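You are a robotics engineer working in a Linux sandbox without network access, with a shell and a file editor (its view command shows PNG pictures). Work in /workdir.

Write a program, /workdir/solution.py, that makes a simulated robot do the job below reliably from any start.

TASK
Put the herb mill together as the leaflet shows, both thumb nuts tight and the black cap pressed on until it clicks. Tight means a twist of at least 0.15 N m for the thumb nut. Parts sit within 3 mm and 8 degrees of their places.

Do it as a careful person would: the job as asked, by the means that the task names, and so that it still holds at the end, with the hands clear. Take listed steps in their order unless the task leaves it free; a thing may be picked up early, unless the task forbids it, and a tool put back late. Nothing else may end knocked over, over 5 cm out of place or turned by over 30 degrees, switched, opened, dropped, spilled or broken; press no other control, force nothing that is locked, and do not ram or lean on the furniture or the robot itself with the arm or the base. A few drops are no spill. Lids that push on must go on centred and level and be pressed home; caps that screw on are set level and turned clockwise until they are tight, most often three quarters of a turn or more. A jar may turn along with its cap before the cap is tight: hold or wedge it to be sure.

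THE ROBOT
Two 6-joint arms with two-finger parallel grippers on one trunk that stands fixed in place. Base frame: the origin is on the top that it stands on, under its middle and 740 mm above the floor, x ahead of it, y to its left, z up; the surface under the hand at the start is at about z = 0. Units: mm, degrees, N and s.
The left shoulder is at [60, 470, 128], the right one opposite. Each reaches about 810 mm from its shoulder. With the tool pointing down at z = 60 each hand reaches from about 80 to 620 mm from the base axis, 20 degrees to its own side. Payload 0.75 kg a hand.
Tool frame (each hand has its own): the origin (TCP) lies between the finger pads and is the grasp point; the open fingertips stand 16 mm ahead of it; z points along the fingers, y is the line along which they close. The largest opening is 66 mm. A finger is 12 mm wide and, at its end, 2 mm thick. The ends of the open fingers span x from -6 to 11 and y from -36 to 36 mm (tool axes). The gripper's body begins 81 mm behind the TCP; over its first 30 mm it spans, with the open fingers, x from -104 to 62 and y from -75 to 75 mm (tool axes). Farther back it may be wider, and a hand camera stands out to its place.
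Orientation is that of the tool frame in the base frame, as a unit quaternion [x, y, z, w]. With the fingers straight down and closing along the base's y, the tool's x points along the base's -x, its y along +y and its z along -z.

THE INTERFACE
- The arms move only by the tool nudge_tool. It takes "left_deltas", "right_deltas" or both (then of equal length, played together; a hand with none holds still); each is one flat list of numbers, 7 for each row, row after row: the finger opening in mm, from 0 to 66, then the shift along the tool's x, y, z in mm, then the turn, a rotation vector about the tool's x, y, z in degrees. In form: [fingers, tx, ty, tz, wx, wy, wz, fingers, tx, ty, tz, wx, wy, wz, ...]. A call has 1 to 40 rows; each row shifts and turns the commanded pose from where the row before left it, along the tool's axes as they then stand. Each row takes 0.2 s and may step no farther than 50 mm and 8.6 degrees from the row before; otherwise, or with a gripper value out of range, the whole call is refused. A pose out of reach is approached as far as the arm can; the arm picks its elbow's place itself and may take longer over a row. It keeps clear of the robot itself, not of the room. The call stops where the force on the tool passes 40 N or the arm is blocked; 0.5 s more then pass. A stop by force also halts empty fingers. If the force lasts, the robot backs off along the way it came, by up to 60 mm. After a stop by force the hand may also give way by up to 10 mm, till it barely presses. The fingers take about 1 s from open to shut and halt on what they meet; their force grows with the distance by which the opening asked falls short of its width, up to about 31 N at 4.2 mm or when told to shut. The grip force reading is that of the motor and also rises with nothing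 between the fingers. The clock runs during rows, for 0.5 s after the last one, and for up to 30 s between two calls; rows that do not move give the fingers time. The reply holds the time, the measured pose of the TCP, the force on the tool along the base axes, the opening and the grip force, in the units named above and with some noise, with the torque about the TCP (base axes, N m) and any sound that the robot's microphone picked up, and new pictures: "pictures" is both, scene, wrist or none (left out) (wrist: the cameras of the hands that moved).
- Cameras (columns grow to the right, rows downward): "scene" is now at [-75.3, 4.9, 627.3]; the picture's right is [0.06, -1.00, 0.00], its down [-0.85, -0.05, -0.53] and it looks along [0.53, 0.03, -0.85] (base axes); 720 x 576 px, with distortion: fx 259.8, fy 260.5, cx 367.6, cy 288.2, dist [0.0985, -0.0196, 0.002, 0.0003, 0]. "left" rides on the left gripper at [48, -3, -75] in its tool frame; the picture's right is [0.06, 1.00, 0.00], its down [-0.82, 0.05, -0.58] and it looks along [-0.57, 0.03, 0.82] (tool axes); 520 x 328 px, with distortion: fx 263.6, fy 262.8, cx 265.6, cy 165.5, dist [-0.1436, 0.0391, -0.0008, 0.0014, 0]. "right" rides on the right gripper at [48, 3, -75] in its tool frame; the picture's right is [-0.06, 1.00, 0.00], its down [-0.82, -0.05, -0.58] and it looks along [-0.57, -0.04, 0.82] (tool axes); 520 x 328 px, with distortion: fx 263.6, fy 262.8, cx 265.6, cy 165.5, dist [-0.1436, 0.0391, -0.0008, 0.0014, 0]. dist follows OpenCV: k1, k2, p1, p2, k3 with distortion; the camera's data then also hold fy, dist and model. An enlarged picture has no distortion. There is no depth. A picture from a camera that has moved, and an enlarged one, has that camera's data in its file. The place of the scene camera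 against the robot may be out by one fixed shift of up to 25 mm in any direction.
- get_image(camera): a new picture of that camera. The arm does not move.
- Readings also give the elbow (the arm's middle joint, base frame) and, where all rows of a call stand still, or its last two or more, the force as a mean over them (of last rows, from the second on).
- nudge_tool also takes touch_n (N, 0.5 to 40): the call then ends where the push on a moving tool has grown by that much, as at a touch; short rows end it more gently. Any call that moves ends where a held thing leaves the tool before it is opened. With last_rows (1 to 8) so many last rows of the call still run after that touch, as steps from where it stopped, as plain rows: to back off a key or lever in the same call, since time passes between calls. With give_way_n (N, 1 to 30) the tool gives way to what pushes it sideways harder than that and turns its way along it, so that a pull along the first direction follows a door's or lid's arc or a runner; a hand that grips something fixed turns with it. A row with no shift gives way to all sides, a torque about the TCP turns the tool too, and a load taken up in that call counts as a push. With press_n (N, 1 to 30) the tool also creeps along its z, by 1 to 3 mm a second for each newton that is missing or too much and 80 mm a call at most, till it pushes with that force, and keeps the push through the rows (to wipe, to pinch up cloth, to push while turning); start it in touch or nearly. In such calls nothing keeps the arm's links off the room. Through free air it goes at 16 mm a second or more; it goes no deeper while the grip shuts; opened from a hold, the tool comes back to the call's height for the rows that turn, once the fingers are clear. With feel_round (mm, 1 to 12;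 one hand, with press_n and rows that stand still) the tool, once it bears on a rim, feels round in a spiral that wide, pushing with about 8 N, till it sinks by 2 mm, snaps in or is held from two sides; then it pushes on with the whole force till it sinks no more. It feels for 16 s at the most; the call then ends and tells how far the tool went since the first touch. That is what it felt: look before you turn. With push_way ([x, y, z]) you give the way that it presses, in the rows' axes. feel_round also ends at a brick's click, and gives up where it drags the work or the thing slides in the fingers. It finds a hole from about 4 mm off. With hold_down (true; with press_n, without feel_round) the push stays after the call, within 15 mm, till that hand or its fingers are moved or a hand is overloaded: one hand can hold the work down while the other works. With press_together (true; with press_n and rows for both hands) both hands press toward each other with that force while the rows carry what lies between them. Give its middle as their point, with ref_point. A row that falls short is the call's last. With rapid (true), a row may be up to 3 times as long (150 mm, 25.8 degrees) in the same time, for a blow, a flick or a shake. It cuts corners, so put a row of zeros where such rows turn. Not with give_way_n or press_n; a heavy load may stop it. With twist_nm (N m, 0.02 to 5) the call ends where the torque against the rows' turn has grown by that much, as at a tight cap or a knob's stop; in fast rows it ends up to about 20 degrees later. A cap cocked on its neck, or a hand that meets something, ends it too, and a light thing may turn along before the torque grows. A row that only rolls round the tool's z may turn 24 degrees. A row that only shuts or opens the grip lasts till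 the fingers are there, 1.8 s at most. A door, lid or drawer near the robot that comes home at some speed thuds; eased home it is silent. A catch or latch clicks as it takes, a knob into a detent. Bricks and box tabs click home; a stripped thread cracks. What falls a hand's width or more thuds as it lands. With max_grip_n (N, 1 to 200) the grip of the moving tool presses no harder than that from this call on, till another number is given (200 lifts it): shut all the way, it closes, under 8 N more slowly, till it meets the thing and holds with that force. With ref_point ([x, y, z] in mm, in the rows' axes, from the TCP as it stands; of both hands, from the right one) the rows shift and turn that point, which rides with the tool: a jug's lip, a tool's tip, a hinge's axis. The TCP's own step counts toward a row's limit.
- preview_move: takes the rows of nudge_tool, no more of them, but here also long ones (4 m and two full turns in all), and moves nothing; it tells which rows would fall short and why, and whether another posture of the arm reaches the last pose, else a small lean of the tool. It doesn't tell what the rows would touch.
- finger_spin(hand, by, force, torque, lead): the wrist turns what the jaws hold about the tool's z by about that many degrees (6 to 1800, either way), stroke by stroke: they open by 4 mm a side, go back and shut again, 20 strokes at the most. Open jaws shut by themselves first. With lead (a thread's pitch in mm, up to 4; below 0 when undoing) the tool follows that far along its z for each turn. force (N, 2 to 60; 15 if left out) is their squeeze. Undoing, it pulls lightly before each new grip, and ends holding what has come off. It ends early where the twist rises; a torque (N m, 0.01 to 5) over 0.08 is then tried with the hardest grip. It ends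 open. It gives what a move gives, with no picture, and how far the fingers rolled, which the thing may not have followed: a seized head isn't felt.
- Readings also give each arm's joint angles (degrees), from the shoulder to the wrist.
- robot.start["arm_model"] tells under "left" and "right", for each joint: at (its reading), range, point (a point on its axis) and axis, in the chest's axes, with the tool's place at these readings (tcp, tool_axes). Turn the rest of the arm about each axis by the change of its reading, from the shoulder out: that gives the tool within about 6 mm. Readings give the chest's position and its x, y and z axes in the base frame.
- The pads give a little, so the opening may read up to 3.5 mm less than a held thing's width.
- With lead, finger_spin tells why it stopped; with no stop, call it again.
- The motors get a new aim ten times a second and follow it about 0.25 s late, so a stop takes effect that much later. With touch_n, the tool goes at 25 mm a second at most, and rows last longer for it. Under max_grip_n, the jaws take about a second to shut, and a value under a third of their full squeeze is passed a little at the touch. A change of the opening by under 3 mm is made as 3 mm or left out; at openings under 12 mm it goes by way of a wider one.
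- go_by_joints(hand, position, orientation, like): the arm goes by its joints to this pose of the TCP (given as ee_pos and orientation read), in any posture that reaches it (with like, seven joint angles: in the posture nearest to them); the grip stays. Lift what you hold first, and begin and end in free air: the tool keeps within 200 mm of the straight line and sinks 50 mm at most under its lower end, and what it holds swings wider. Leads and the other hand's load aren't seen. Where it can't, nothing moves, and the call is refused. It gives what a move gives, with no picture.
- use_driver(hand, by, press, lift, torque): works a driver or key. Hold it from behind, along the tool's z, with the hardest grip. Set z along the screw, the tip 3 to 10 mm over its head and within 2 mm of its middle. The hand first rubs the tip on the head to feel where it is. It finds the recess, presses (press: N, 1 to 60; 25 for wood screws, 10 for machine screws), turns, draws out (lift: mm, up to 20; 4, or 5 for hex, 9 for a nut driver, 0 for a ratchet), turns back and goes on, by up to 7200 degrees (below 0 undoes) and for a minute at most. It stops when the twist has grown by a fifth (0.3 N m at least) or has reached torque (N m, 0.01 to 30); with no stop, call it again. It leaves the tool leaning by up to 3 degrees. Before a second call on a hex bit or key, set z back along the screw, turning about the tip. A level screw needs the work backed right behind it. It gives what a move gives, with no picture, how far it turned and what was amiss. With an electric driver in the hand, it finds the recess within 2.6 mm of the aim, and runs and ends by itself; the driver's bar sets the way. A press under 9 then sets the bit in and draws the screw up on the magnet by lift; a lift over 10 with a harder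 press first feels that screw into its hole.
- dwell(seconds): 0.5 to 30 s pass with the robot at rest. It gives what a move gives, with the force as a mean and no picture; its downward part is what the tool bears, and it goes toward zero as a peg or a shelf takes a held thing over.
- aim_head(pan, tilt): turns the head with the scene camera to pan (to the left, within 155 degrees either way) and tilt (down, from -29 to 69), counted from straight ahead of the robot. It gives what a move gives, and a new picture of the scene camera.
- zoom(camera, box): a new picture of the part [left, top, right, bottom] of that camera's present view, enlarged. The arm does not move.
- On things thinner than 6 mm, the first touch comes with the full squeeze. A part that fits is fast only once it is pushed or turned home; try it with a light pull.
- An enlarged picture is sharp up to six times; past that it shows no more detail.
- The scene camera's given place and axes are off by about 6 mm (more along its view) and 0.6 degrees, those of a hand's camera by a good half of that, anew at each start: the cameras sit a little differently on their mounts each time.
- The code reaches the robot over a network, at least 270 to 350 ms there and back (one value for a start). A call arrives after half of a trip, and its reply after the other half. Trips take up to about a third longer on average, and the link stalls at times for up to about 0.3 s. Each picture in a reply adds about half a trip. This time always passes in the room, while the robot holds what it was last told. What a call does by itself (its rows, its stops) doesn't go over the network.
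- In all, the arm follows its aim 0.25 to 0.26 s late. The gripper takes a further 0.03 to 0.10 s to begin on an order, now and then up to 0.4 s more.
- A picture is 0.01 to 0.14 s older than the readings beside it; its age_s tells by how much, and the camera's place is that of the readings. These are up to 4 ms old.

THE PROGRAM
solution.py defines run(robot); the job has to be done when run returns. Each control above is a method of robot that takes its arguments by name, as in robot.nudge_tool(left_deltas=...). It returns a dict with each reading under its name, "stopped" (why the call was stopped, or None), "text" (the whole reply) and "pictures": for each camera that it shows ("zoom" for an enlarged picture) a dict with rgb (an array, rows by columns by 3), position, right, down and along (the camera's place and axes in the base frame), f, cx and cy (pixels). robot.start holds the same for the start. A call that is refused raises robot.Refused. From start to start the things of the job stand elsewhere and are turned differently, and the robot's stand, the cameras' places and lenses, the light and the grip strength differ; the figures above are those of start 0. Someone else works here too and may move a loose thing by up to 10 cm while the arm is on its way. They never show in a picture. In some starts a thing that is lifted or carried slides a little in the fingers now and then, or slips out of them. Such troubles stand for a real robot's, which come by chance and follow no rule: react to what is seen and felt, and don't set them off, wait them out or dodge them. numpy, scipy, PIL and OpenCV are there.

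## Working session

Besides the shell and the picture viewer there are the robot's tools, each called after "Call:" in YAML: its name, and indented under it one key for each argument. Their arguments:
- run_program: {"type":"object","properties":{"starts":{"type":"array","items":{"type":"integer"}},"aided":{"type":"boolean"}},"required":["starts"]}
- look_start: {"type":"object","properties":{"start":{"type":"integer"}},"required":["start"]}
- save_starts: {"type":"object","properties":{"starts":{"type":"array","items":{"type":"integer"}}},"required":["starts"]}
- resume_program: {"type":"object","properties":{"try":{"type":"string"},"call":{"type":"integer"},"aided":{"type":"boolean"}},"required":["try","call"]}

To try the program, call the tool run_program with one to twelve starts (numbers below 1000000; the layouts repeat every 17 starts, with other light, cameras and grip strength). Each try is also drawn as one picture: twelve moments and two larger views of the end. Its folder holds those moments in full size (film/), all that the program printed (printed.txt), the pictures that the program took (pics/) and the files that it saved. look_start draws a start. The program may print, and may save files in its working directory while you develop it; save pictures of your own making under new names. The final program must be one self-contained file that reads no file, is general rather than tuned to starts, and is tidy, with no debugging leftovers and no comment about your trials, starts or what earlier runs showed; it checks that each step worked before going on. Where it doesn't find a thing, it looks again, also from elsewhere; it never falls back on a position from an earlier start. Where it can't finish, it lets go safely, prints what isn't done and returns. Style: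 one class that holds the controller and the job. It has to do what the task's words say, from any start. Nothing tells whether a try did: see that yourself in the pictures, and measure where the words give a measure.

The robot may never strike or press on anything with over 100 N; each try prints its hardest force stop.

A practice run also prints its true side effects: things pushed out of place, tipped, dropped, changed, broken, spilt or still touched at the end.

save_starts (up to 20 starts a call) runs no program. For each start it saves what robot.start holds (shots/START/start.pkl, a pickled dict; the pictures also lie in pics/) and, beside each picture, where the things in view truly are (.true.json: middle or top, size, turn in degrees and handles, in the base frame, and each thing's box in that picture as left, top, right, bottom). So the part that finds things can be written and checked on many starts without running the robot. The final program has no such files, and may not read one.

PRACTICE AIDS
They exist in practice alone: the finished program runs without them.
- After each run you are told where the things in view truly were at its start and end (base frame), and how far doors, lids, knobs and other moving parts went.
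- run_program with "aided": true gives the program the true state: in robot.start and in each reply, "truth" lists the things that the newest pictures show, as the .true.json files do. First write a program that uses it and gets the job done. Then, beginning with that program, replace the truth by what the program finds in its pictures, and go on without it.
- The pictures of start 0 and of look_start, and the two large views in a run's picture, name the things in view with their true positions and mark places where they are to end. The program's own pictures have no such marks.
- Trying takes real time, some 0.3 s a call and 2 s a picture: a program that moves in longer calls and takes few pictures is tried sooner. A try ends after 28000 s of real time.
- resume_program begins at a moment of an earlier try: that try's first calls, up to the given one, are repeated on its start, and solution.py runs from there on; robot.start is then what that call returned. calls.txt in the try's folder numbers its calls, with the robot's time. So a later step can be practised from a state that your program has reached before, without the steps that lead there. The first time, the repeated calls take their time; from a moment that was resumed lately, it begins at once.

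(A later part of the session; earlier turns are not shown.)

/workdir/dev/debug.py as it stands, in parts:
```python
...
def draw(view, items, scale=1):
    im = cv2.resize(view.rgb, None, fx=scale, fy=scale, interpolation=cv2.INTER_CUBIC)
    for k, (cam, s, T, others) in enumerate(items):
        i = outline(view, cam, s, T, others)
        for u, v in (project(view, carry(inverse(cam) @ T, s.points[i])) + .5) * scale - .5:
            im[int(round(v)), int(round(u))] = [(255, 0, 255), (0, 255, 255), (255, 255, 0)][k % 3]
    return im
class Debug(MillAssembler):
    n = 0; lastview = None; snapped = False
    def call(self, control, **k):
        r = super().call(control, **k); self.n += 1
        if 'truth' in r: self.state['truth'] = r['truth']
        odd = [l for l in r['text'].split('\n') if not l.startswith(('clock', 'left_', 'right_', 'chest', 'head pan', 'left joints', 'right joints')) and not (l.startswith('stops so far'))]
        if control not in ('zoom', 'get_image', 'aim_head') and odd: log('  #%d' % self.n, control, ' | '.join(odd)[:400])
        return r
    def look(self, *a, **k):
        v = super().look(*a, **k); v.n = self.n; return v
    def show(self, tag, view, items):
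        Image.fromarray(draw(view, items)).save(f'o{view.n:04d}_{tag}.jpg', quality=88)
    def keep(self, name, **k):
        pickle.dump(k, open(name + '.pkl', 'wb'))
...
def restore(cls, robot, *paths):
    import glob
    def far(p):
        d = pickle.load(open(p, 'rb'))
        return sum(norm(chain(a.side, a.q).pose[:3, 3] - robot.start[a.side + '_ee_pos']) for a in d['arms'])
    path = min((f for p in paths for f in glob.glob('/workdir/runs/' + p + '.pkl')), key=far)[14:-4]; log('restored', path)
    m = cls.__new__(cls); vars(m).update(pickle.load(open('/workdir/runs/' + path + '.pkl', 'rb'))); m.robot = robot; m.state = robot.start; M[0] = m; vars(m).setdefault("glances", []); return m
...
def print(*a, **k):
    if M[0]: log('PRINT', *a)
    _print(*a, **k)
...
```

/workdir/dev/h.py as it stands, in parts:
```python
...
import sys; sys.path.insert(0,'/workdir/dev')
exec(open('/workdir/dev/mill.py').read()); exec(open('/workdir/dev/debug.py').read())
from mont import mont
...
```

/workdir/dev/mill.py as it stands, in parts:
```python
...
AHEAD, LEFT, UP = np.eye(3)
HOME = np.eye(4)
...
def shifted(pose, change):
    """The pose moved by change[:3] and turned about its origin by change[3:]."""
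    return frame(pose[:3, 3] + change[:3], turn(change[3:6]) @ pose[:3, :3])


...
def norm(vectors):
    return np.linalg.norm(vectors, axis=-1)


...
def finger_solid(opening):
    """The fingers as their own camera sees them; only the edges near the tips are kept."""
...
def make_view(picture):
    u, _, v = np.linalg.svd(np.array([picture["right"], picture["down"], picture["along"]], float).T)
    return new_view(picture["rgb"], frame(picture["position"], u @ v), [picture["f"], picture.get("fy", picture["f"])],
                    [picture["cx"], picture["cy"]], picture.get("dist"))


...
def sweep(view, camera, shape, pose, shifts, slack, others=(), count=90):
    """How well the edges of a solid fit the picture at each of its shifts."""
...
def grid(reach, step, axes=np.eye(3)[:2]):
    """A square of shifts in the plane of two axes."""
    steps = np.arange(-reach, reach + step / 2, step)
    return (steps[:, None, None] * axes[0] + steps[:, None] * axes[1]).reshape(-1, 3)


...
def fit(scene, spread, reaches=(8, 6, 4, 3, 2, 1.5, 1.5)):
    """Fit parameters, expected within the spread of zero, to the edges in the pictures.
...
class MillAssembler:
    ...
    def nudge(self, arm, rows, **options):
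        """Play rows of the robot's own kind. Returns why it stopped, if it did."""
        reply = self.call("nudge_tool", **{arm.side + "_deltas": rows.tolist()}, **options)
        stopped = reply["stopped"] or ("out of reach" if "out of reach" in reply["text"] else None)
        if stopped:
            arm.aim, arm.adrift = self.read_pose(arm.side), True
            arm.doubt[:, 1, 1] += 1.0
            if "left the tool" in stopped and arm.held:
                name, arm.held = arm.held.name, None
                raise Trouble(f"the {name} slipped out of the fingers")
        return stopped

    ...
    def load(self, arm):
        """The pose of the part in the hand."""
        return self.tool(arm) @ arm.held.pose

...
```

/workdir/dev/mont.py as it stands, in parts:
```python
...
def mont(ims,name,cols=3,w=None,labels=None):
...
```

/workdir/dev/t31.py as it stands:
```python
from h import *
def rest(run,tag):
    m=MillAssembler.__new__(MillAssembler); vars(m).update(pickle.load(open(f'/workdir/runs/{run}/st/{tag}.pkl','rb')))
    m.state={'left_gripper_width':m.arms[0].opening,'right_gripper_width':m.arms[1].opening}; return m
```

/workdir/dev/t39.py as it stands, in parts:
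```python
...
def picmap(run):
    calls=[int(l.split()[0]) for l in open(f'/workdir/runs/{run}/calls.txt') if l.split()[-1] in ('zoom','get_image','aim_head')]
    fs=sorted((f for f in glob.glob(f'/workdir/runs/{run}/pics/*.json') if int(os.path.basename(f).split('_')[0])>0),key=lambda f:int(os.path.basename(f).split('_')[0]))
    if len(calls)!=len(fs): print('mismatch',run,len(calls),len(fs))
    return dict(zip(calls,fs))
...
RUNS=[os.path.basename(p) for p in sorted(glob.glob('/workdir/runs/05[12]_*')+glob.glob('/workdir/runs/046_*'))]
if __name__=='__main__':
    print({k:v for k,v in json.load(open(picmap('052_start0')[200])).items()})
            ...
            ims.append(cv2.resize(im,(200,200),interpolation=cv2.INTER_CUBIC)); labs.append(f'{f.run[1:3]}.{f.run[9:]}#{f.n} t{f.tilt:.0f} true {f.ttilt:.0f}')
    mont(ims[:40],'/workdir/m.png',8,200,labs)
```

```bash
cd /workdir/dev; cat t39.py; cat ../runs/061_start83/pics/020_zoom.json | head -c 700; cat > t60.py <<'E'
import sys,glob,json,pickle,numpy as np
from PIL import Image
exec(open('mill.py').read()); 
np.set_printoptions(precision=2,suppress=True,linewidth=200)
def pic(f):
    d=json.load(open(f)); d['rgb']=np.array(Image.open(f[:-5]+'.png').convert('RGB')); return d
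def shots_of(run):
    R='/workdir/runs/'+run
    calls=[l.split() for l in open(R+'/calls.txt')]
    kinds=[c[3] for c in calls]
    zooms=[i for i,k in enumerate(kinds) if k=='zoom']
    files=sorted(glob.glob(R+'/pics/*_zoom.json'),key=lambda f:int(f.split('/')[-1].split('_')[0]))
    out=[]
    for i in range(10,min(len(kinds)-6,70)):
        if kinds[i:i+6]==['nudge_tool','nudge_tool','zoom','nudge_tool','zoom','zoom']:
            out.append([files[zooms.index(i+2)],files[zooms.index(i+4)]])
    st=pickle.load(open(R+'/st/ready.pkl','rb'))
    return list(zip(st['arms'],out))
if __name__=='__main__':
    exec(open('debug.py').read().split('class Debug')[0])
    from mont import mont
    ims=[]
    for arm,fs in shots_of(sys.argv[1]):
        print(arm.side,arm.finger_fit[0],arm.errors[9:])
        for f,w in zip(fs,(20,65.9)):
            v=make_view(pic(f)); ims.append(draw(v,[(shifted(arm.mount,arm.finger_fit[0]),finger_solid(w),HOME,())],2))
    mont(ims,'/workdir/m.png',2,900,['']*4)
E
python3 t60.py 061_start83
```

```text
from t31 import *
import json,re
from functools import lru_cache
@lru_cache(None)
def picmap(run):
    calls=[int(l.split()[0]) for l in open(f'/workdir/runs/{run}/calls.txt') if l.split()[-1] in ('zoom','get_image','aim_head')]
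    fs=sorted((f for f in glob.glob(f'/workdir/runs/{run}/pics/*.json') if int(os.path.basename(f).split('_')[0])>0),key=lambda f:int(os.path.basename(f).split('_')[0]))
    if len(calls)!=len(fs): print('mismatch',run,len(calls),len(fs))
    return dict(zip(calls,fs))
def view_of(m,run,n):
    f=picmap(run)[n]; d=json.load(open(f)); d['rgb']=np.array(Image.open(f[:-5]+'.png').convert('RGB'))
    v=make_view(d); v.n=n
    if v.pose[2,3]>600: v.pose=m.head_error@v.pose; return v
    best=None
    for a in m.arms:
        q=joints_for(a.side,v.pose@inverse(a.mount))
        if within_limits(q) and norm(difference(chain(a.side,q).pose@a.mount,v.pose))<1 and (best is None or strain(q)<best[0]): best=(strain(q),a,q)
    _,a,q=best; a.local=HOME
    v.pose=m.tool(a,q)@m.camera_mount(a); v.screens=[(finger_solid(66),m.tool(a,q))]; v.side=a.side; return v
def state(run,n):
    tags=[(int(re.sub(r'\D','',os.path.basename(p))),os.path.basename(p)[:-4]) for p in glob.glob(f'/workdir/runs/{run}/st/*.pkl') if re.search(r'\d',os.path.basename(p))]
    return rest(run,max([t for t in tags if t[0]<=n] or [min(tags)])[1])
PAT=r' #(\d+) FOUND ([a-z ]+) by (hand|head) q ([\d.]+).*?\[(.*?)\] t([\d.]+) y([-\d.]+).*true \[(.*?)\] t(\d+) y([-\d]+)'
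def founds(runs):
    for run in runs:
        for l in open(f'/workdir/runs/{run}/log.txt'):
            g=re.match(PAT,l)
            if g: yield Record(run=run,n=int(g[1]),name=g[2],by=g[3],q=float(g[4]),at=np.array(g[5].split(),float),tilt=float(g[6]),yaw=float(g[7]),tat=np.array(g[8].split(),float),ttilt=float(g[9]),tyaw=float(g[10]))
RUNS=[os.path.basename(p) for p in sorted(glob.glob('/workdir/runs/05[12]_*')+glob.glob('/workdir/runs/046_*'))]
if __name__=='__main__':
    print({k:v for k,v in json.load(open(picmap('052_start0')[200])).items()})
    ims=[];labs=[]
    for f in founds(RUNS):
        if f.by=='hand' and KIND[f.name] in sys.argv[1:] and norm(f.at-f.tat)<25:
            m=state(f.run,f.n); v=view_of(m,f.run,f.n); c=project(v,carry(inverse(v.pose),f.at*[1,1,0]+UP*8)); r=int(v.f[0]*(norm(CLOUDS[KIND[f.name]]).max()+6)/norm(v.pose[:3,3]-f.at))
            im=cv2.getRectSubPix(v.rgb,(2*r,2*r),tuple(map(float,c)))
            ims.append(cv2.resize(im,(200,200),interpolation=cv2.INTER_CUBIC)); labs.append(f'{f.run[1:3]}.{f.run[9:]}#{f.n} t{f.tilt:.0f} true {f.ttilt:.0f}')
    mont(ims[:40],'/workdir/m.png',8,200,labs)
{"position": [268.0, 174.4, 257.7], "right": [0.7781, 0.628, -0.0136], "down": [0.4062, -0.4866, 0.7734], "along": [0.479, -0.6074, -0.6338], "f": 362.2, "cx": 265.0, "cy": 160.4, "age_s": 0.049}left [-0.44  0.69 -2.78  0.02 -0.08  0.17] [ 0.83  1.06 -3.45  0.27  0.17  0.25]
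right [-5.98 -3.04 -3.55 -0.01 -0.01 -0.9 ] [-7.07 -2.79 -0.37 -0.33 -0.46 -0.95]
```

View /workdir/m.png

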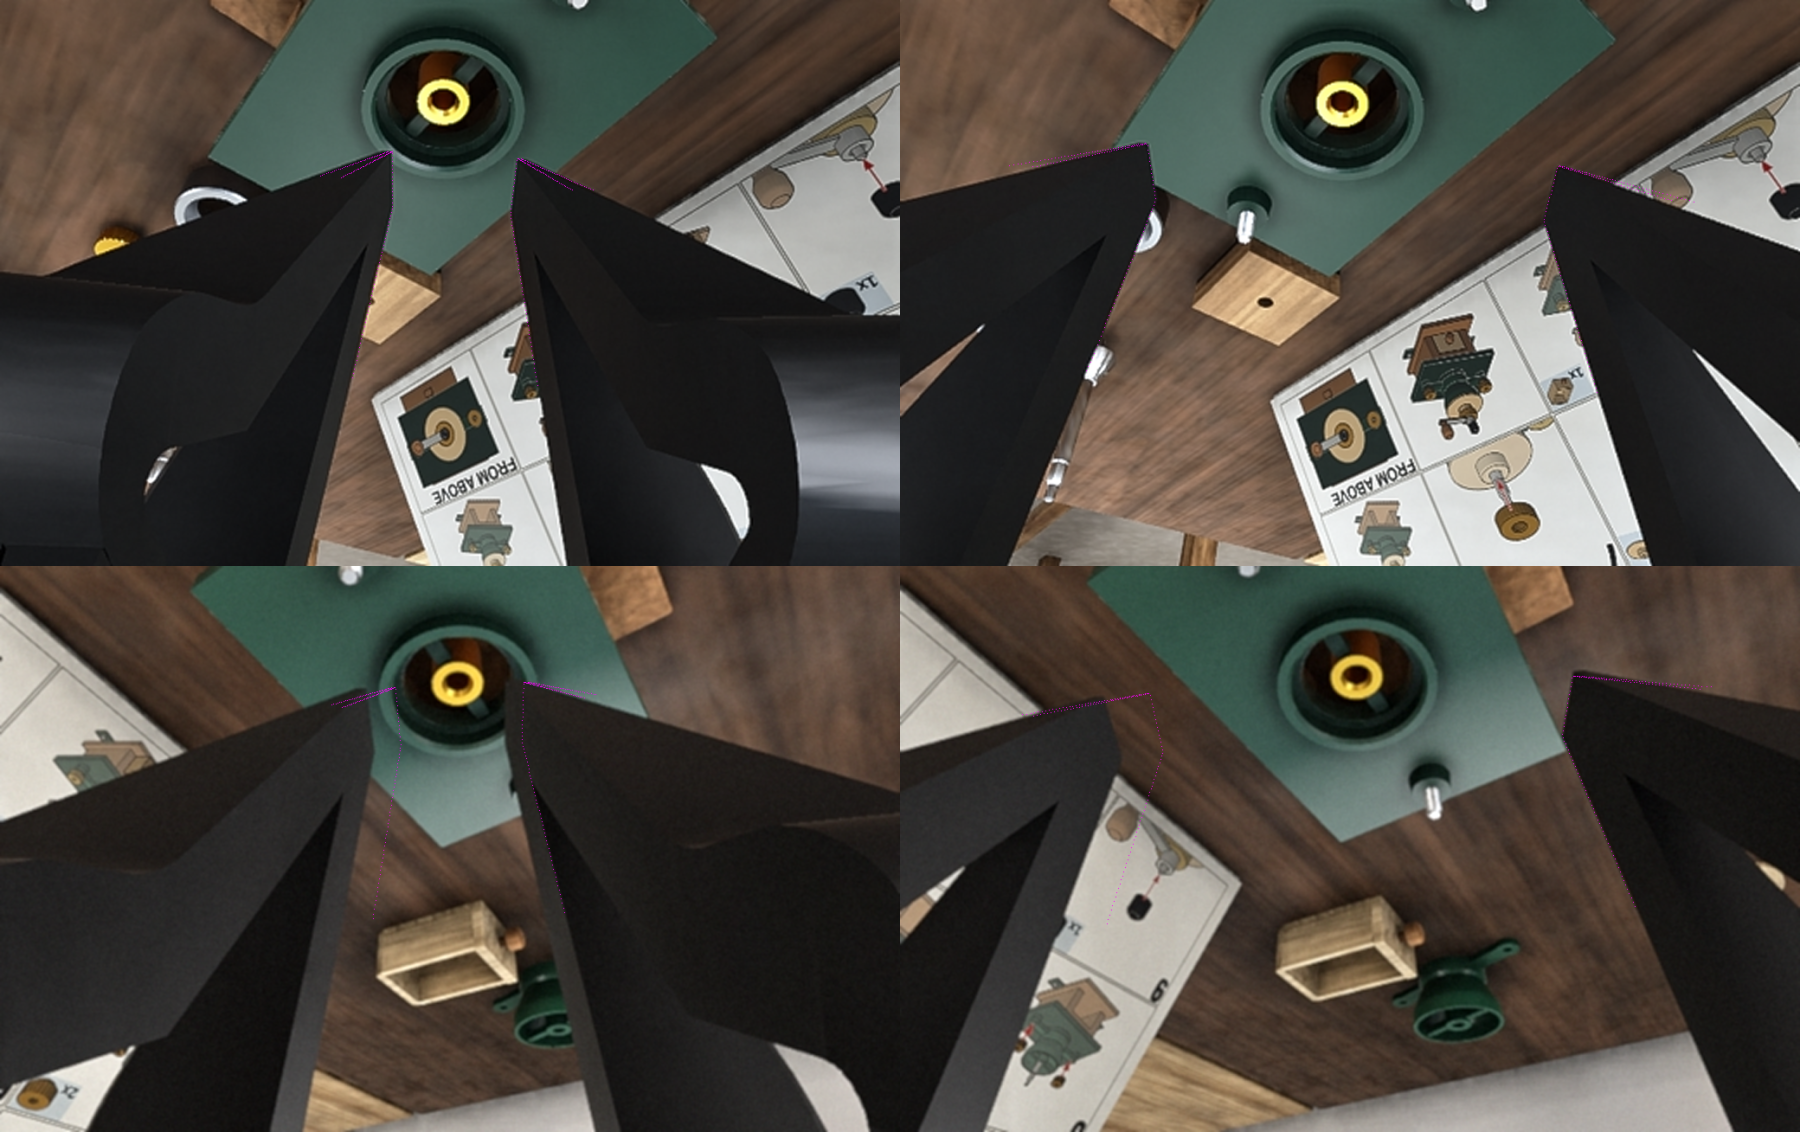

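```bash
cd /workdir/dev; cat > t61.py <<'E'
from t60 import *
import os,time
def old(arm,shots):
    trials = [np.r_[shift + [0, 0, depth], 0, 0, 0] for shift in grid(6, 1.5) for depth in (-8, -4, 0, 4, 8)]
    shifts = -np.array(trials)[:, :3]
    scores = sum(sweep(view, arm.mount, shape, HOME, shifts, 4) for view, shape in shots)
    start = trials[scores.argmax()]
    r = fit(lambda x: [(view, shifted(arm.mount, start + x), shape, HOME, ()) for view, shape in shots],[4, 4, 4, 0.4, 0.4, 1], (10, 8, 6, 5, 4, 3, 2, 1.5))
    return start+r.x,r.quality
def new(arm,shots):
    shifts = np.concatenate([grid(12, 1) + UP * depth for depth in range(-14, 15, 2)])
    scores = sum(sweep(view, arm.mount, shape, HOME, -shifts, 4) for view, shape in shots)
    out=[]
    for _ in range(6):
        start = np.r_[shifts[scores.argmax()],0,0,0]
        scores[norm(shifts-start[:3])<3]=-1
        r = fit(lambda x: [(view, shifted(arm.mount, start + x), shape, HOME, ()) for view, shape in shots],[4, 4, 4, 0.4, 0.4, 1], (10, 8, 6, 5, 4, 3, 2, 1.5))
        out.append((start+r.x,r.quality))
    k=np.argmax([min(o[1]) for o in out]); return out[k]+(k,)
runs=sorted(os.path.basename(p) for p in glob.glob('/workdir/runs/061_*')+glob.glob('/workdir/runs/058_*')+glob.glob('/workdir/runs/055_*')+glob.glob('/workdir/runs/051_*'))
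for run in runs[int(sys.argv[1])::2]:
    try: S=shots_of(run)
    except Exception as e: print(run,e); continue
    for arm,fs in S:
        shots=[(make_view(pic(f)),finger_solid(w)) for f,w in zip(fs,(20,65.9))]
        t=time.time(); a=old(arm,shots); b=new(arm,shots)
        print(run,arm.side[0],'old',a[0][:3],np.array(a[1]),'new',b[0],np.array(b[1]),b[2],'d %.1f'%norm(a[0][:3]-b[0][:3]),'%.1fs'%(time.time()-t),flush=True)
E
(OMP_NUM_THREADS=1 python3 t61.py 0 > a.txt &  OMP_NUM_THREADS=1 python3 t61.py 1 > b.txt; wait); cat a.txt b.txt | awk '{print}' | sort | cut -c1-170 | awk '{d=$(NF-1); if (d>0.9 || /0\.[0-6][0-9]? *\]/) print}' | head -70; cat a.txt b.txt | wc -l
```

```text
051_start31 l old [-3.24 -2.95  6.04] [0.75 0.82] new [-3.19 -2.95  5.95 -0.04 -0.06  0.02] [0.75 0.83] 5 d 0.1 0.6s
051_start31 r old [-1.42 -1.74  1.05] [0.83 0.83] new [-1.43 -1.76  1.    0.14 -0.    0.16] [0.83 0.83] 2 d 0.1 0.6s
051_start32 l old [0.52 0.42 0.26] [0.78 0.79] new [ 0.52  0.47  0.22  0.06  0.08 -0.09] [0.78 0.79] 3 d 0.1 0.6s
051_start32 r old [-5.69  1.97  2.72] [0.72 0.75] new [-5.92  1.9   2.2  -0.01  0.04  0.16] [0.77 0.74] 3 d 0.6 0.6s
051_start33 l old [-0.06  0.52 -1.83] [0.76 0.79] new [-0.08  0.62 -1.98  0.09 -0.01 -0.08] [0.77 0.78] 4 d 0.2 0.6s
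051_start33 r old [-3.11 -2.83  2.82] [0.83 0.7 ] new [-3.12 -2.82  2.77  0.04  0.01  0.26] [0.84 0.7 ] 1 d 0.1 0.6s
051_start34 l old [-5.7  -0.04  1.39] [0.83 0.73] new [-5.69  0.01  1.52 -0.09 -0.11 -0.03] [0.81 0.74] 4 d 0.1 0.5s
051_start34 r old [-6.99 -0.35  2.61] [0.8  0.73] new [-7.02 -0.34  2.47 -0.04  0.03  0.23] [0.85 0.73] 5 d 0.1 0.5s
051_start35 l old [-1.69 -0.2   1.31] [0.79 0.84] new [-1.68 -0.19  1.21  0.04 -0.12 -0.08] [0.81 0.84] 3 d 0.1 0.6s
051_start35 r old [-5.56  2.48 -2.77] [0.88 0.76] new [-5.57  2.49 -2.6  -0.01 -0.08  0.11] [0.87 0.77] 2 d 0.2 0.6s
051_start36 l old [-6.1  -1.13  3.93] [0.88 0.72] new [-5.93 -1.11  4.28 -0.   -0.06  0.1 ] [0.75 0.76] 0 d 0.4 0.5s
051_start36 r old [-6.52 -1.29  4.58] [0.75 0.65] new [-6.42 -1.1   4.92 -0.04 -0.15  0.25] [0.69 0.68] 1 d 0.4 0.7s
051_start37 l old [-6.42  1.    5.59] [0.78 0.64] new [-6.39  0.95  5.71  0.06 -0.11  0.18] [0.78 0.66] 0 d 0.1 0.6s
051_start37 r old [-3.51 -1.53 -0.56] [0.83 0.76] new [-3.55 -1.59 -0.36 -0.01 -0.14  0.29] [0.83 0.77] 3 d 0.2 0.6s
051_start38 l old [-2.85 -2.19 -2.32] [0.76 0.8 ] new [-2.92 -2.21 -2.52 -0.01 -0.05 -0.09] [0.76 0.78] 2 d 0.2 0.7s
051_start38 r old [-7.05 -4.18  0.75] [0.86 0.73] new [-6.97 -4.18  1.02  0.03 -0.11  0.11] [0.79 0.75] 2 d 0.3 0.5s
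051_start39 l old [-0.28  0.91 -1.19] [0.79 0.8 ] new [-0.29  0.93 -1.32 -0.12 -0.03  0.12] [0.79 0.8 ] 4 d 0.1 0.6s
051_start39 r old [-2.35  1.46  5.59] [0.7  0.77] new [-2.35  1.46  5.62 -0.03  0.02  0.18] [0.7  0.77] 0 d 0.0 0.6s
051_start40 r old [-5.21 -0.03  1.52] [0.8  0.71] new [-5.17 -0.04  1.65  0.02 -0.02 -0.18] [0.8  0.72] 0 d 0.1 0.5s
051_start45 l old [-2.65  1.58 -2.24] [0.85 0.8 ] new [-2.62  1.6  -2.12 -0.03 -0.05 -0.36] [0.84 0.8 ] 2 d 0.1 0.5s
051_start45 r old [-3.98 -2.25 -0.61] [0.81 0.74] new [-3.97 -2.31 -0.75  0.03 -0.08 -0.25] [0.81 0.74] 4 d 0.2 0.5s
051_start47 l old [ 0.56  1.95 -4.09] [0.84 0.82] new [ 0.61  1.96 -3.98 -0.01 -0.06  0.05] [0.83 0.84] 2 d 0.1 0.6s
051_start47 r old [-3.72 -2.54 -3.26] [0.83 0.72] new [-3.71 -2.47 -3.06 -0.02 -0.11 -0.16] [0.83 0.73] 2 d 0.2 0.6s
055_start48 l old [-4.14  1.94  0.01] [0.84 0.74] new [-4.13  1.96  0.09  0.01 -0.11 -0.05] [0.84 0.75] 1 d 0.1 0.5s
055_start48 r old [-1.12  0.13  1.67] [0.7  0.77] new [-1.   -0.3   1.1  -0.03 -0.07 -0.03] [0.73 0.77] 3 d 0.7 0.6s
055_start49 l old [-3.15 -0.18 -4.03] [0.84 0.79] new [-3.16 -0.18 -4.34 -0.09 -0.02  0.4 ] [0.88 0.79] 4 d 0.3 0.4s
055_start49 r old [-4.46  2.45  0.09] [0.75 0.71] new [-4.43  2.44  0.13 -0.01 -0.06 -0.06] [0.76 0.72] 0 d 0.1 0.5s
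055_start50 l old [-2.91  2.33  1.48] [0.86 0.76] new [-2.92  2.37  1.56 -0.02 -0.07  0.24] [0.86 0.76] 4 d 0.1 0.6s
055_start50 r old [-2.7   1.25 -2.57] [0.8  0.81] new [-2.73  1.3  -2.68 -0.03 -0.05  0.06] [0.8 0.8] 5 d 0.1 0.5s
055_start51 l old [ 0.72  1.04 -2.05] [0.83 0.85] new [ 0.72  1.09 -2.21  0.03 -0.   -0.05] [0.84 0.85] 5 d 0.2 0.5s
055_start51 r old [-5.43 -1.75  1.52] [0.82 0.8 ] new [-5.43 -1.74  1.52 -0.04 -0.12 -0.23] [0.82 0.8 ] 1 d 0.0 0.6s
055_start52 l old [-3.1   3.55 -0.95] [0.77 0.72] new [-3.14  3.52 -0.8   0.07 -0.12  0.12] [0.78 0.72] 2 d 0.2 0.6s
055_start52 r old [-6.99  0.03  1.62] [0.86 0.74] new [-7.01  0.04  1.54  0.1   0.05 -0.07] [0.86 0.75] 2 d 0.1 0.6s
055_start53 l old [-3.44  2.2   3.73] [0.8  0.78] new [-3.44  2.19  3.69 -0.02 -0.02 -0.07] [0.79 0.78] 1 d 0.0 0.6s
055_start53 r old [-3.51 -4.46  7.12] [0.81 0.72] new [-3.48 -4.43  7.2   0.06  0.02  0.18] [0.81 0.74] 5 d 0.1 0.6s
055_start54 l old [ 4.68  0.73 -7.25] [0.81 0.85] new [ 4.71  0.72 -7.37  0.02  0.08 -0.18] [0.83 0.84] 3 d 0.1 0.6s
055_start54 r old [ 0.94  0.44 -7.76] [0.79 0.81] new [ 0.94  0.43 -7.82  0.12  0.05 -0.04] [0.8  0.81] 1 d 0.1 0.6s
055_start55 l old [-7.19 -3.28  5.12] [0.85 0.72] new [-7.2  -3.32  5.24  0.01 -0.11 -0.04] [0.85 0.72] 2 d 0.1 0.6s
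055_start55 r old [-1.42 -1.41 -2.74] [0.84 0.81] new [-1.39 -1.38 -2.67 -0.03 -0.11  0.11] [0.84 0.82] 1 d 0.1 0.6s
055_start56 l old [-6.93  1.03  0.56] [0.84 0.71] new [-6.88  1.03  0.85 -0.07 -0.11  0.14] [0.82 0.72] 2 d 0.3 0.5s
055_start56 r old [-3.43 -2.61 -2.72] [0.82 0.79] new [-3.45 -2.61 -2.82 -0.   -0.09  0.46] [0.83 0.79] 2 d 0.1 0.5s
055_start57 l old [-4.25 -0.97 -1.1 ] [0.72 0.79] new [-4.3  -0.89 -1.34 -0.06  0.    0.39] [0.76 0.78] 3 d 0.3 0.5s
055_start57 r old [-4.35 -3.03  3.52] [0.67 0.73] new [-4.33 -3.01  3.63 -0.03 -0.08  0.13] [0.68 0.73] 3 d 0.1 0.4s
055_start58 l old [-3.72 -2.62 -1.96] [0.87 0.76] new [-3.7  -2.62 -2.02 -0.13 -0.01  0.27] [0.87 0.77] 1 d 0.1 0.5s
055_start58 r old [-0.94 -2.28 -5.46] [0.81 0.79] new [-0.95 -2.25 -5.53 -0.09 -0.02  0.18] [0.81 0.8 ] 1 d 0.1 0.5s
055_start59 l old [-7.38 -0.8   5.08] [0.67 0.63] new [-7.38 -0.81  4.58 -0.   -0.06 -0.29] [0.79 0.65] 4 d 0.5 0.5s
055_start59 r old [-7.39  0.87 -1.76] [0.76 0.62] new [-7.37  0.72 -2.03 -0.05 -0.08  0.11] [0.73 0.66] 3 d 0.3 0.5s
058_start60 l old [-7.6   0.44  4.68] [0.72 0.67] new [-7.61  0.41  4.66 -0.05 -0.05 -0.44] [0.73 0.66] 2 d 0.0 0.5s
058_start60 r old [-2.68 -1.69 -0.83] [0.77 0.77] new [-2.68 -1.72 -0.84  0.01 -0.09  0.32] [0.77 0.78] 0 d 0.0 0.5s
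058_start61 l old [-1.73  0.48 -2.24] [0.84 0.83] new [-1.7   0.5  -2.06  0.06 -0.14 -0.1 ] [0.83 0.83] 4 d 0.2 0.5s
058_start61 r old [-2.04 -0.36  0.95] [0.7  0.74] new [-2.04 -0.39  0.99  0.14 -0.07 -0.03] [0.7  0.74] 0 d 0.0 0.5s
058_start62 l old [-5.41  1.17  0.78] [0.81 0.69] new [-5.48  1.12  0.6  -0.02 -0.02 -0.12] [0.81 0.7 ] 2 d 0.2 0.4s
058_start62 r old [-4.93  4.27  2.22] [0.58 0.7 ] new [-4.92  4.25  2.25  0.17 -0.14  0.12] [0.58 0.71] 0 d 0.0 0.4s
058_start63 l old [ 1.08 -3.38  5.16] [0.73 0.72] new [ 1.11 -3.36  5.34 -0.19 -0.09  0.14] [0.72 0.72] 4 d 0.2 0.5s
058_start63 r old [-8.54 -0.49  5.65] [0.81 0.64] new [-8.47 -0.49  5.84 -0.   -0.1   0.25] [0.8  0.65] 0 d 0.2 0.4s
058_start64 l old [-0.85 -1.22 -0.76] [0.75 0.79] new [-0.85 -1.21 -0.67 -0.09 -0.18  0.12] [0.75 0.79] 2 d 0.1 0.4s
058_start64 r old [ 1.26  1.75 -4.18] [0.77 0.81] new [ 1.25  1.77 -4.18 -0.02  0.02  0.14] [0.77 0.8 ] 0 d 0.0 0.5s
058_start65 l old [-9.47 -4.29  0.72] [0.78 0.63] new [-9.53 -4.16  1.39 -0.03 -0.1  -0.1 ] [0.74 0.65] 3 d 0.7 0.4s
058_start65 r old [-3.77 -1.55 -1.14] [0.83 0.72] new [-3.72 -1.63 -0.9   0.07 -0.12 -0.11] [0.83 0.73] 5 d 0.3 0.5s
058_start66 l old [-5.91 -5.21  1.29] [0.78 0.71] new [-5.96 -5.04  0.99 -0.02 -0.05 -0.05] [0.85 0.76] 1 d 0.3 0.4s
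058_start66 r old [-3.08  2.71  1.79] [0.67 0.75] new [-3.07  2.71  1.76  0.04 -0.14  0.2 ] [0.67 0.75] 1 d 0.0 0.5s
058_start67 l old [-0.39 -0.36 -3.6 ] [0.83 0.82] new [-0.41 -0.36 -3.52  0.14 -0.06 -0.61] [0.83 0.82] 0 d 0.1 0.4s
058_start67 r old [-5.41  0.17  1.82] [0.7  0.78] new [-5.39  0.15  1.76 -0.08 -0.14  0.32] [0.71 0.77] 0 d 0.1 0.5s
058_start68 l old [-2.34 -2.17 -2.81] [0.8  0.78] new [-2.31 -2.19 -2.64  0.08 -0.13 -0.34] [0.78 0.78] 2 d 0.2 0.4s
058_start68 r old [-6.06 -3.27  5.02] [0.81 0.75] new [-6.06 -3.27  5.02  0.02 -0.16 -0.36] [0.81 0.75] 0 d 0.0 0.4s
058_start69 l old [-4.11 -2.66 -3.48] [0.85 0.78] new [-4.08 -2.63 -3.34 -0.06 -0.1   0.06] [0.82 0.79] 3 d 0.2 0.4s
058_start69 r old [-1.48  5.02  0.2 ] [0.72 0.83] new [-1.45  4.91 -0.16 -0.16  0.01  0.69] [0.75 0.85] 3 d 0.4 0.7s
058_start70 l old [-2.51  2.53  2.58] [0.87 0.78] new [-2.52  2.58  2.49 -0.06  0.01  0.18] [0.87 0.79] 5 d 0.1 0.4s
058_start70 r old [-1.8   1.73 -0.84] [0.73 0.76] new [-1.8   1.71 -0.85  0.06 -0.03  0.21] [0.73 0.76] 0 d 0.0 0.5s
058_start71 l old [-2.32 -1.63  2.29] [0.75 0.79] new [-2.33 -1.65  2.22  0.01 -0.06  0.05] [0.76 0.8 ] 2 d 0.1 0.7s
96
```

```bash
cd /workdir/dev; python3 - <<'E'
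import re,numpy as np
L=[l for f in('a.txt','b.txt') for l in open(f) if ' d ' in l]
Q=[]
for l in L:
    d=float(l.split(' d ')[1].split()[0]); br=re.findall(r'\[(.*?)\]',l); q=np.array(br[3].split(),float); Q.append(np.r_[q,np.array(br[2].split(),float)])
    if d>0.75 or q.min()<0.62: print(l.strip())
Q=np.array(Q); print(Q.mean(0).round(2),Q.std(0).round(2),Q.min(0),Q.max(0))
E
cd /workdir/runs/061_start74; sed -n '/checkpoint first_nut/,$p' log.txt | grep -v "orient\|settle\|search_mill" | cut -c1-200 | head -150
```

```text
058_start62 r old [-4.93  4.27  2.22] [0.58 0.7 ] new [-4.92  4.25  2.25  0.17 -0.14  0.12] [0.58 0.71] 0 d 0.0 0.4s
061_start83 r old [-6.05 -2.83 -2.98] [0.45 0.5 ] new [-9.84  1.23  7.41 -0.04 -0.1   0.18] [0.6  0.59] 2 d 11.8 0.7s
[ 0.79  0.76 -3.41 -0.18  0.11 -0.01 -0.06  0.05] [0.06 0.05 2.71 2.1  3.38 0.07 0.06 0.23] [ 0.58  0.59 -9.84 -5.04 -7.82 -0.27 -0.18 -0.71] [0.88 0.85 4.71 5.26 7.41 0.17 0.08 0.69]
=== checkpoint first_nut call 278 clock 699.5 cpu 107
PLAN second nut right cost 8.0 lean 0 to [  0. -60.  82.] w 23.2 [array([ 69.,  10., 119.,  -2.,  50.,  -5.]), array([ 64.,  43.,  47.,  -2.,  90., -25.])]
 #282 inspect nut q 0.93/1.00 [-118.2 -233.2   -1. ] t0.1 y75.0 
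 #284 inspect nut q 0.85/1.00 [-118.2 -233.2   -0.2] t0.2 y75.0 
 #288 regard nut q 0.90/1.00 [-118.8 -232.6   25.5] t0.8 y75.3 
 #288 regard nut q 0.87/1.00 [-118.7 -232.5   25.4] t0.6 y75.3 
 #291 bring t730 [  1.7 -61.7  93.4] t0.3 y109.6 F [ 3.4  5.4 -0.3] Mz -0.06 w 23.0 lag [ 0.5 -2.3 -0.2 -0.1  0.  -0.2]
 #293 regard nut q 0.81/1.00 [  2.1 -61.7  93.9] t0.4 y109.5 
 #293 regard nut q 0.80/1.00 [  2.  -61.5  93.8] t0.6 y109.5 
 #299 descend t740 [ -0.2 -60.1  88.5] t0.8 y109.8 F [-2.9 -8.   3.6] Mz -0.02 w 23.0 lag [ 0.1 -0.2 -0.4 -0.   0.1  0.1]
 #302 straddle nut q 0.92/1.00 [  0.1 -60.2  88.8] t0.9 y90.0 
 #307 straddle nut q 0.89/1.00 [ -0.1 -60.5  89. ] t0.9 y90.0 
 #313 straddle nut q 0.91/1.00 [ -0.2 -60.5  88.9] t1.0 y90.0 
 #318 straddle nut q 0.87/1.00 [ -0.2 -60.6  88.6] t0.8 y90.0 
PRINT Attempt 1 to fit the second nut failed: the second nut does not run down its stud.
=== checkpoint trouble322 call 322 clock 807.3 cpu 110
 #324 let_go t812 tool [ -0.4 -60.2 160.4] F [-3.5 -8.4 -2.5] Mz -0.03 w 28.9 lag [ 0.  -0.8 -1.  -0.1  0.1 -0. ]
STOCK {'box': '[-96.  250.3   0. ] t0.5 y28.7', 'lid': '[-68.6 380.8   0. ] t0.3 y-0.0', 'spindle rest': '[  69.  -159.6    0. ] t0.1 y-0.2', 'crank': '[-148.6 -311.4    0. ] t0.1 y-8.8', 'collar': '[
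=== checkpoint stock332 call 332 clock 817.2 cpu 120
 #335 inspect nut q 0.93/1.00 [ -0.9 -61.   84.7] t0.1 y-90.0 
 #337 inspect nut q 0.87/1.00 [ -0.8 -61.4  82. ] t0.3 y-90.0 
 #342 straddle nut q 0.98/0.79 [ -0.6 -60.4  82.4] t0.7 y-90.0 
 #346 straddle nut q 0.94/0.95 [ -0.5 -60.4  82.3] t0.7 y-90.0 
 #349 twist Mz 0.06 lag -0.50 grip 26.4 
 #351 straddle nut q 0.95/0.88 [ -0.  -60.7  84. ] t0.1 y-90.0 
 #354 twist Mz 0.07 lag -0.67 grip 27.2 
 #356 straddle nut q 0.96/0.87 [  0.  -60.3  84.9] t0.2 y-90.0 
 #360 twist Mz 0.10 lag -0.67 grip 26.6 
 #362 straddle nut q 0.97/0.87 [  0.1 -60.1  85.2] t0.1 y-90.0 
 #365 twist Mz 0.08 lag -0.65 grip 27.3 
 #367 straddle nut q 0.99/0.82 [  0.1 -60.   85.3] t0.3 y-90.0 
 #370 twist Mz 0.08 lag -0.86 grip 27.7 
 #372 straddle nut q 0.97/0.87 [  0.1 -60.1  85.2] t0.2 y-90.0 
 #375 twist Mz 0.09 lag -0.60 grip 27.4 
 #377 straddle nut q 0.97/0.86 [  0.1 -60.   85.2] t0.1 y-90.0 
 #380 twist Mz 0.04 lag -0.46 grip 26.7 
 #382 straddle nut q 1.00/0.87 [  0.1 -60.   85.2] t0.4 y-90.0 
 #387 twist Mz 0.08 lag -0.38 grip 27.7 
 #389 straddle nut q 0.99/0.83 [  0.1 -60.   85.2] t0.4 y-90.0 
 #392 twist Mz 0.05 lag -0.76 grip 26.9 
 #394 straddle nut q 0.99/0.80 [  0.1 -60.   85. ] t0.1 y-90.0 
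 #397 twist Mz 0.08 lag -0.89 grip 27.3 
 #399 straddle nut q 0.95/0.86 [  0.1 -60.   85. ] t0.1 y-90.0 
 #402 twist Mz 0.08 lag -0.71 grip 27.2 
 #404 straddle nut q 0.97/0.87 [  0.2 -60.   84.9] t0.2 y-90.0 
 #407 twist Mz 0.06 lag -0.88 grip 26.9 
 #409 straddle nut q 1.00/0.86 [  0.1 -60.   84.8] t0.2 y-90.0 
 #412 twist Mz 0.10 lag -0.92 grip 26.9 
 #414 straddle nut q 0.96/0.85 [  0.1 -60.   84.9] t0.3 y-90.0 
 #417 twist Mz 0.10 lag -0.67 grip 27.2 
 #419 straddle nut q 0.98/0.83 [  0.2 -60.   84.8] t0.3 y-90.0 
 #422 twist Mz 0.11 lag -0.51 grip 26.9 
 #424 straddle nut q 0.95/0.85 [  0.1 -60.   84.7] t0.3 y-90.0 
 #427 twist Mz 0.04 lag -0.70 grip 27.3 
 #429 straddle nut q 0.98/0.83 [  0.2 -60.   84.6] t0.3 y-90.0 
 #432 twist Mz 0.07 lag -0.68 grip 27.5 
 #434 straddle nut q 0.99/0.87 [  0.1 -60.   84.6] t0.5 y-90.0 
 #437 twist Mz 0.05 lag -0.66 grip 27.4 
 #439 straddle nut q 0.99/0.83 [  0.2 -59.9  84.5] t0.2 y-90.0 
 #443 twist Mz 0.11 lag -0.47 grip 27.7 
 #445 straddle nut q 0.97/0.82 [  0.1 -60.   84.4] t0.3 y-90.0 
 #448 twist Mz 0.10 lag -0.64 grip 27.3 
 #450 straddle nut q 0.99/0.87 [  0.1 -60.   84.4] t0.4 y-90.0 
 #453 twist Mz 0.11 lag -0.78 grip 27.0 
 #455 straddle nut q 0.97/0.82 [  0.1 -59.9  84.4] t0.2 y-90.0 
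 #458 twist Mz 0.06 lag -0.59 grip 26.7 
 #460 straddle nut q 1.00/0.79 [  0.1 -59.9  84.3] t0.2 y-90.0 
 #463 twist Mz 0.08 lag -0.80 grip 26.9 
 #465 straddle nut q 1.00/0.82 [  0.1 -59.9  84.2] t0.2 y-90.0 
 #468 twist Mz 0.07 lag -0.77 grip 27.0 
PRINT Attempt 2 to fit the second nut failed: the second nut does not get tight.
=== checkpoint trouble468 call 468 clock 1056.1 cpu 130
 #470 let_go t1061 tool [ -0.4 -59.3 150.7] F [ 0.4  0.2 -1.8] Mz 0.04 w 28.9 lag [ 0.3 -2.  -0.5 -0.1 -0.3 -0.2]
STOCK {'box': '[-96.1 250.3   0. ] t0.6 y28.7', 'lid': '[-68.5 380.8   0. ] t0.4 y-0.0', 'spindle rest': '[  69.  -159.6    0. ] t0.2 y-0.2', 'crank': '[-148.6 -311.4    0. ] t0.1 y-8.8', 'collar': '[
=== checkpoint stock478 call 478 clock 1066.4 cpu 139
PLAN second nut left cost 4.3 lean 0 to [  0. -60.  82.] w 23.2 [array([ 64.,  31.,  68.,  -2.,  79., -23.]), array([ 62.,  33.,  66.,   2.,  81., -26.])]
 #481 inspect nut q 0.92/0.97 [  0.  -60.3  84.8] t4.3 y-90.0 
 #483 inspect nut q 0.85/1.00 [  0.  -61.2  87.5] t4.0 y-90.0 
  #488 nudge_tool stopped in row 9 (left hand): the held thing left the tool; the commanded pose is now the measured one
PRINT Attempt 3 to fit the second nut failed: the second nut slipped out of the fingers.
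=== checkpoint trouble488 call 488 clock 1098.3 cpu 140
STOCK {'box': '[-96.1 250.2   0. ] t0.7 y28.7', 'lid': '[-68.5 380.8   0. ] t0.5 y-0.0', 'spindle rest': '[  69.  -159.6    0. ] t0.2 y-0.2', 'crank': '[-148.6 -311.4    0. ] t0.1 y-8.8', 'collar': '[
=== checkpoint stock498 call 498 clock 1106.3 cpu 149
PLAN second nut left cost 4.3 lean 0 to [  0. -60.  82.] w 23.2 [array([ 64.,  31.,  68.,  -2.,  79., -23.]), array([ 62.,  33.,  66.,   2.,  81., -26.])]
 #501 inspect nut q 0.89/0.97 [  0.1 -60.4  84.5] t4.5 y-90.0 
 #503 inspect nut q 0.77/1.00 [ -0.1 -61.1  88. ] t4.1 y-90.0 
  #507 nudge_tool stopped in row 9 (left hand): the held thing left the tool; the commanded pose is now the measured one
PRINT Attempt 4 to fit the second nut failed: the second nut slipped out of the fingers.
=== checkpoint trouble507 call 507 clock 1137.0 cpu 150
STOCK {'box': '[-96.2 250.2   0. ] t0.7 y28.7', 'lid': '[-68.5 380.8   0. ] t0.5 y-0.0', 'spindle rest': '[  69.  -159.6    0. ] t0.2 y-0.2', 'crank': '[-148.6 -311.4    0. ] t0.1 y-8.8', 'collar': '[
=== checkpoint stock517 call 517 clock 1145.0 cpu 160
PLAN second nut left cost 4.3 lean 0 to [  0. -60.  82.] w 23.2 [array([ 63.,  31.,  68.,  -2.,  79., -24.]), array([ 62.,  33.,  66.,   2.,  81., -26.])]
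 #520 inspect nut q 0.90/0.97 [ -0.  -60.4  84.4] t4.1 y-90.0 
 #522 inspect nut q 0.85/1.00 [  0.3 -61.3  87.9] t3.8 y-90.0 
  #525 nudge_tool stopped in row 9 (left hand): the held thing left the tool; the commanded pose is now the measured one
PRINT Attempt 5 to fit the second nut failed: the second nut slipped out of the fingers.
=== checkpoint trouble525 call 525 clock 1175.3 cpu 160
STOCK {'box': '[-96.2 250.2   0. ] t0.8 y28.7', 'lid': '[-68.5 380.9   0. ] t0.6 y-0.0', 'spindle rest': '[  69.1 -159.6    0. ] t0.3 y-0.2', 'crank': '[-148.6 -311.4    0. ] t0.1 y-8.8', 'collar': '[
=== checkpoint stock535 call 535 clock 1183.3 cpu 167
 #538 inspect nut q 0.93/0.98 [ -0.9 -60.6  83.2] t0.1 y-90.0 
 #540 inspect nut q 0.84/1.00 [ -0.8 -61.3  82.7] t0.1 y-90.0 
 #543 straddle nut q 0.97/0.81 [  0.2 -60.2  83.9] t0.4 y-90.0 
 #549 straddle nut q 0.88/0.89 [  0.  -59.9  83.2] t0.3 y-90.0 
 #554 straddle nut q 0.94/0.88 [  0.1 -60.   82.7] t0.2 y-90.0 
 #559 straddle nut q 0.88/0.87 [ -0.  -60.   82.2] t0.3 y-90.0 
 #563 straddle nut q 0.93/0.91 [  0.2 -59.8  82.7] t0.3 y-90.0 
 #566 twist Mz 0.09 lag -0.62 grip 27.5 
 #568 straddle nut q 0.96/0.82 [ -0.  -59.8  82.6] t0.4 y-90.0 
 #571 twist Mz 0.07 lag -0.43 grip 27.0 
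 #573 straddle nut q 0.99/0.75 [  0.1 -59.9  82.4] t0.1 y-90.0 
 #576 twist Mz 0.11 lag -0.69 grip 27.4 
 #578 straddle nut q 0.98/0.75 [  0.2 -60.   82.2] t0.1 y-90.0 
 #584 twist Mz 0.06 lag -0.28 grip 26.9 
 #586 straddle nut q 0.95/0.82 [  0.1 -60.   82.1] t0.3 y-90.0 
 #590 twist Mz 0.10 lag -0.84 grip 27.5 
 #592 straddle nut q 1.00/0.75 [  0.1 -60.   82.1] t0.2 y-90.0 
 #595 twist Mz 0.10 lag -0.49 grip 27.3 
 #597 straddle nut q 0.96/0.75 [  0. -60.  82.] t0.2 y-90.0 
 #600 twist Mz 0.11 lag -0.70 grip 27.1 
 #602 straddle nut q 0.98/0.73 [  0.1 -60.   81.9] t0.1 y-90.0 
 #607 twist Mz 0.10 lag -0.46 grip 27.2 
 #609 straddle nut q 0.99/0.70 [ -0.  -60.   82.1] t0.2 y-90.0 
 #614 twist Mz 0.10 lag -0.43 grip 26.9 
 #616 straddle nut q 0.97/0.75 [  0.  -59.9  82. ] t0.2 y-90.0 
 #620 twist Mz 0.07 lag -0.51 grip 26.8 
 #622 straddle nut q 0.98/0.73 [  0.1 -60.   81.8] t0.0 y-90.0 
 #629 twist Mz 0.09 lag -0.75 grip 26.9 
 #631 straddle nut q 0.94/0.73 [  0.1 -60.   81.7] t0.0 y-90.0 
 #635 twist Mz 0.04 lag -0.73 grip 26.9 
 #637 straddle nut q 0.97/0.75 [  0.1 -60.   81.7] t0.1 y-90.0 
 #640 twist Mz 0.14 lag -0.62 grip 27.0 
 #642 straddle nut q 0.98/0.70 [  0.1 -60.   81.5] t0.1 y-90.0 
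 #645 twist Mz 0.26 lag -0.99 grip 27.1 
 #647 straddle nut q 0.96/0.73 [  0.  -60.   81.5] t0.2 y-90.0 
  #650 nudge_tool stopped in row 5 (left hand): the torque grew by the amount asked; the commanded pose is now the measured one
 #650 twist Mz -0.15 lag 0.00 grip 26.7 STOP
 #654 straddle nut q 0.97/0.74 [  1.  -59.9  82. ] t0.5 y-90.0 
  #658 nudge_tool stopped in row 5 (left hand): the torque grew by the amount asked; the commanded pose is now the measured one
 #658 twist Mz -0.12 lag 0.00 grip 27.1 STOP
 #662 let_go t1426 tool [  0.3 -56.6 145.7] F [ 0.3 -1.3 -2.5] Mz 0.06 w 29.2 lag [ 0.3 -1.6 -1.6  0.1  0.5 -0. ]
 #663 confirm nut q 0.93/0.97 [  0.1 -59.8  82. ] t0.5 y-90.0 
=== checkpoint second_nut call 663 clock 1426.5 cpu 174
PLAN lid left cost 1.0 lean 24 to [  0.   0. 124.] w 24.2 [array([  2.,  -1., 139.,   2.,  65.,   4.]), array([ 49.,  11.,  95.,  24.,  61., 118.])]
 #666 inspect lid q 0.87/0.91 [-65.8 383.1  -1.2] t0.5 y-0.0 
 #668 inspect lid q 0.92/0.89 [-65.6 383.2  -0.3] t0.2 y0.0 
 #673 regard lid q 0.95/0.82 [-62.5 382.5  25.5] t0.3 y0.1 
 #673 regard lid q 0.95/0.82 [-62.5 382.5  25.5] t0.2 y-0.0 
 #676 bring t1458 [  2.4   1.8 171.4] t0.2 y75.2 F [-0.4  0.   1.9] Mz 0.04 w 25.0 lag [-0.  -0.3 -0.6  0.1  0.2  0.1]
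 #678 regard lid q 0.92/0.82 [  2.3   1.4 171.4] t0.2 y75.1 
 #678 regard lid q 0.93/0.80 [  2.3   1.3 171.3] t0.6 y75.0 
```

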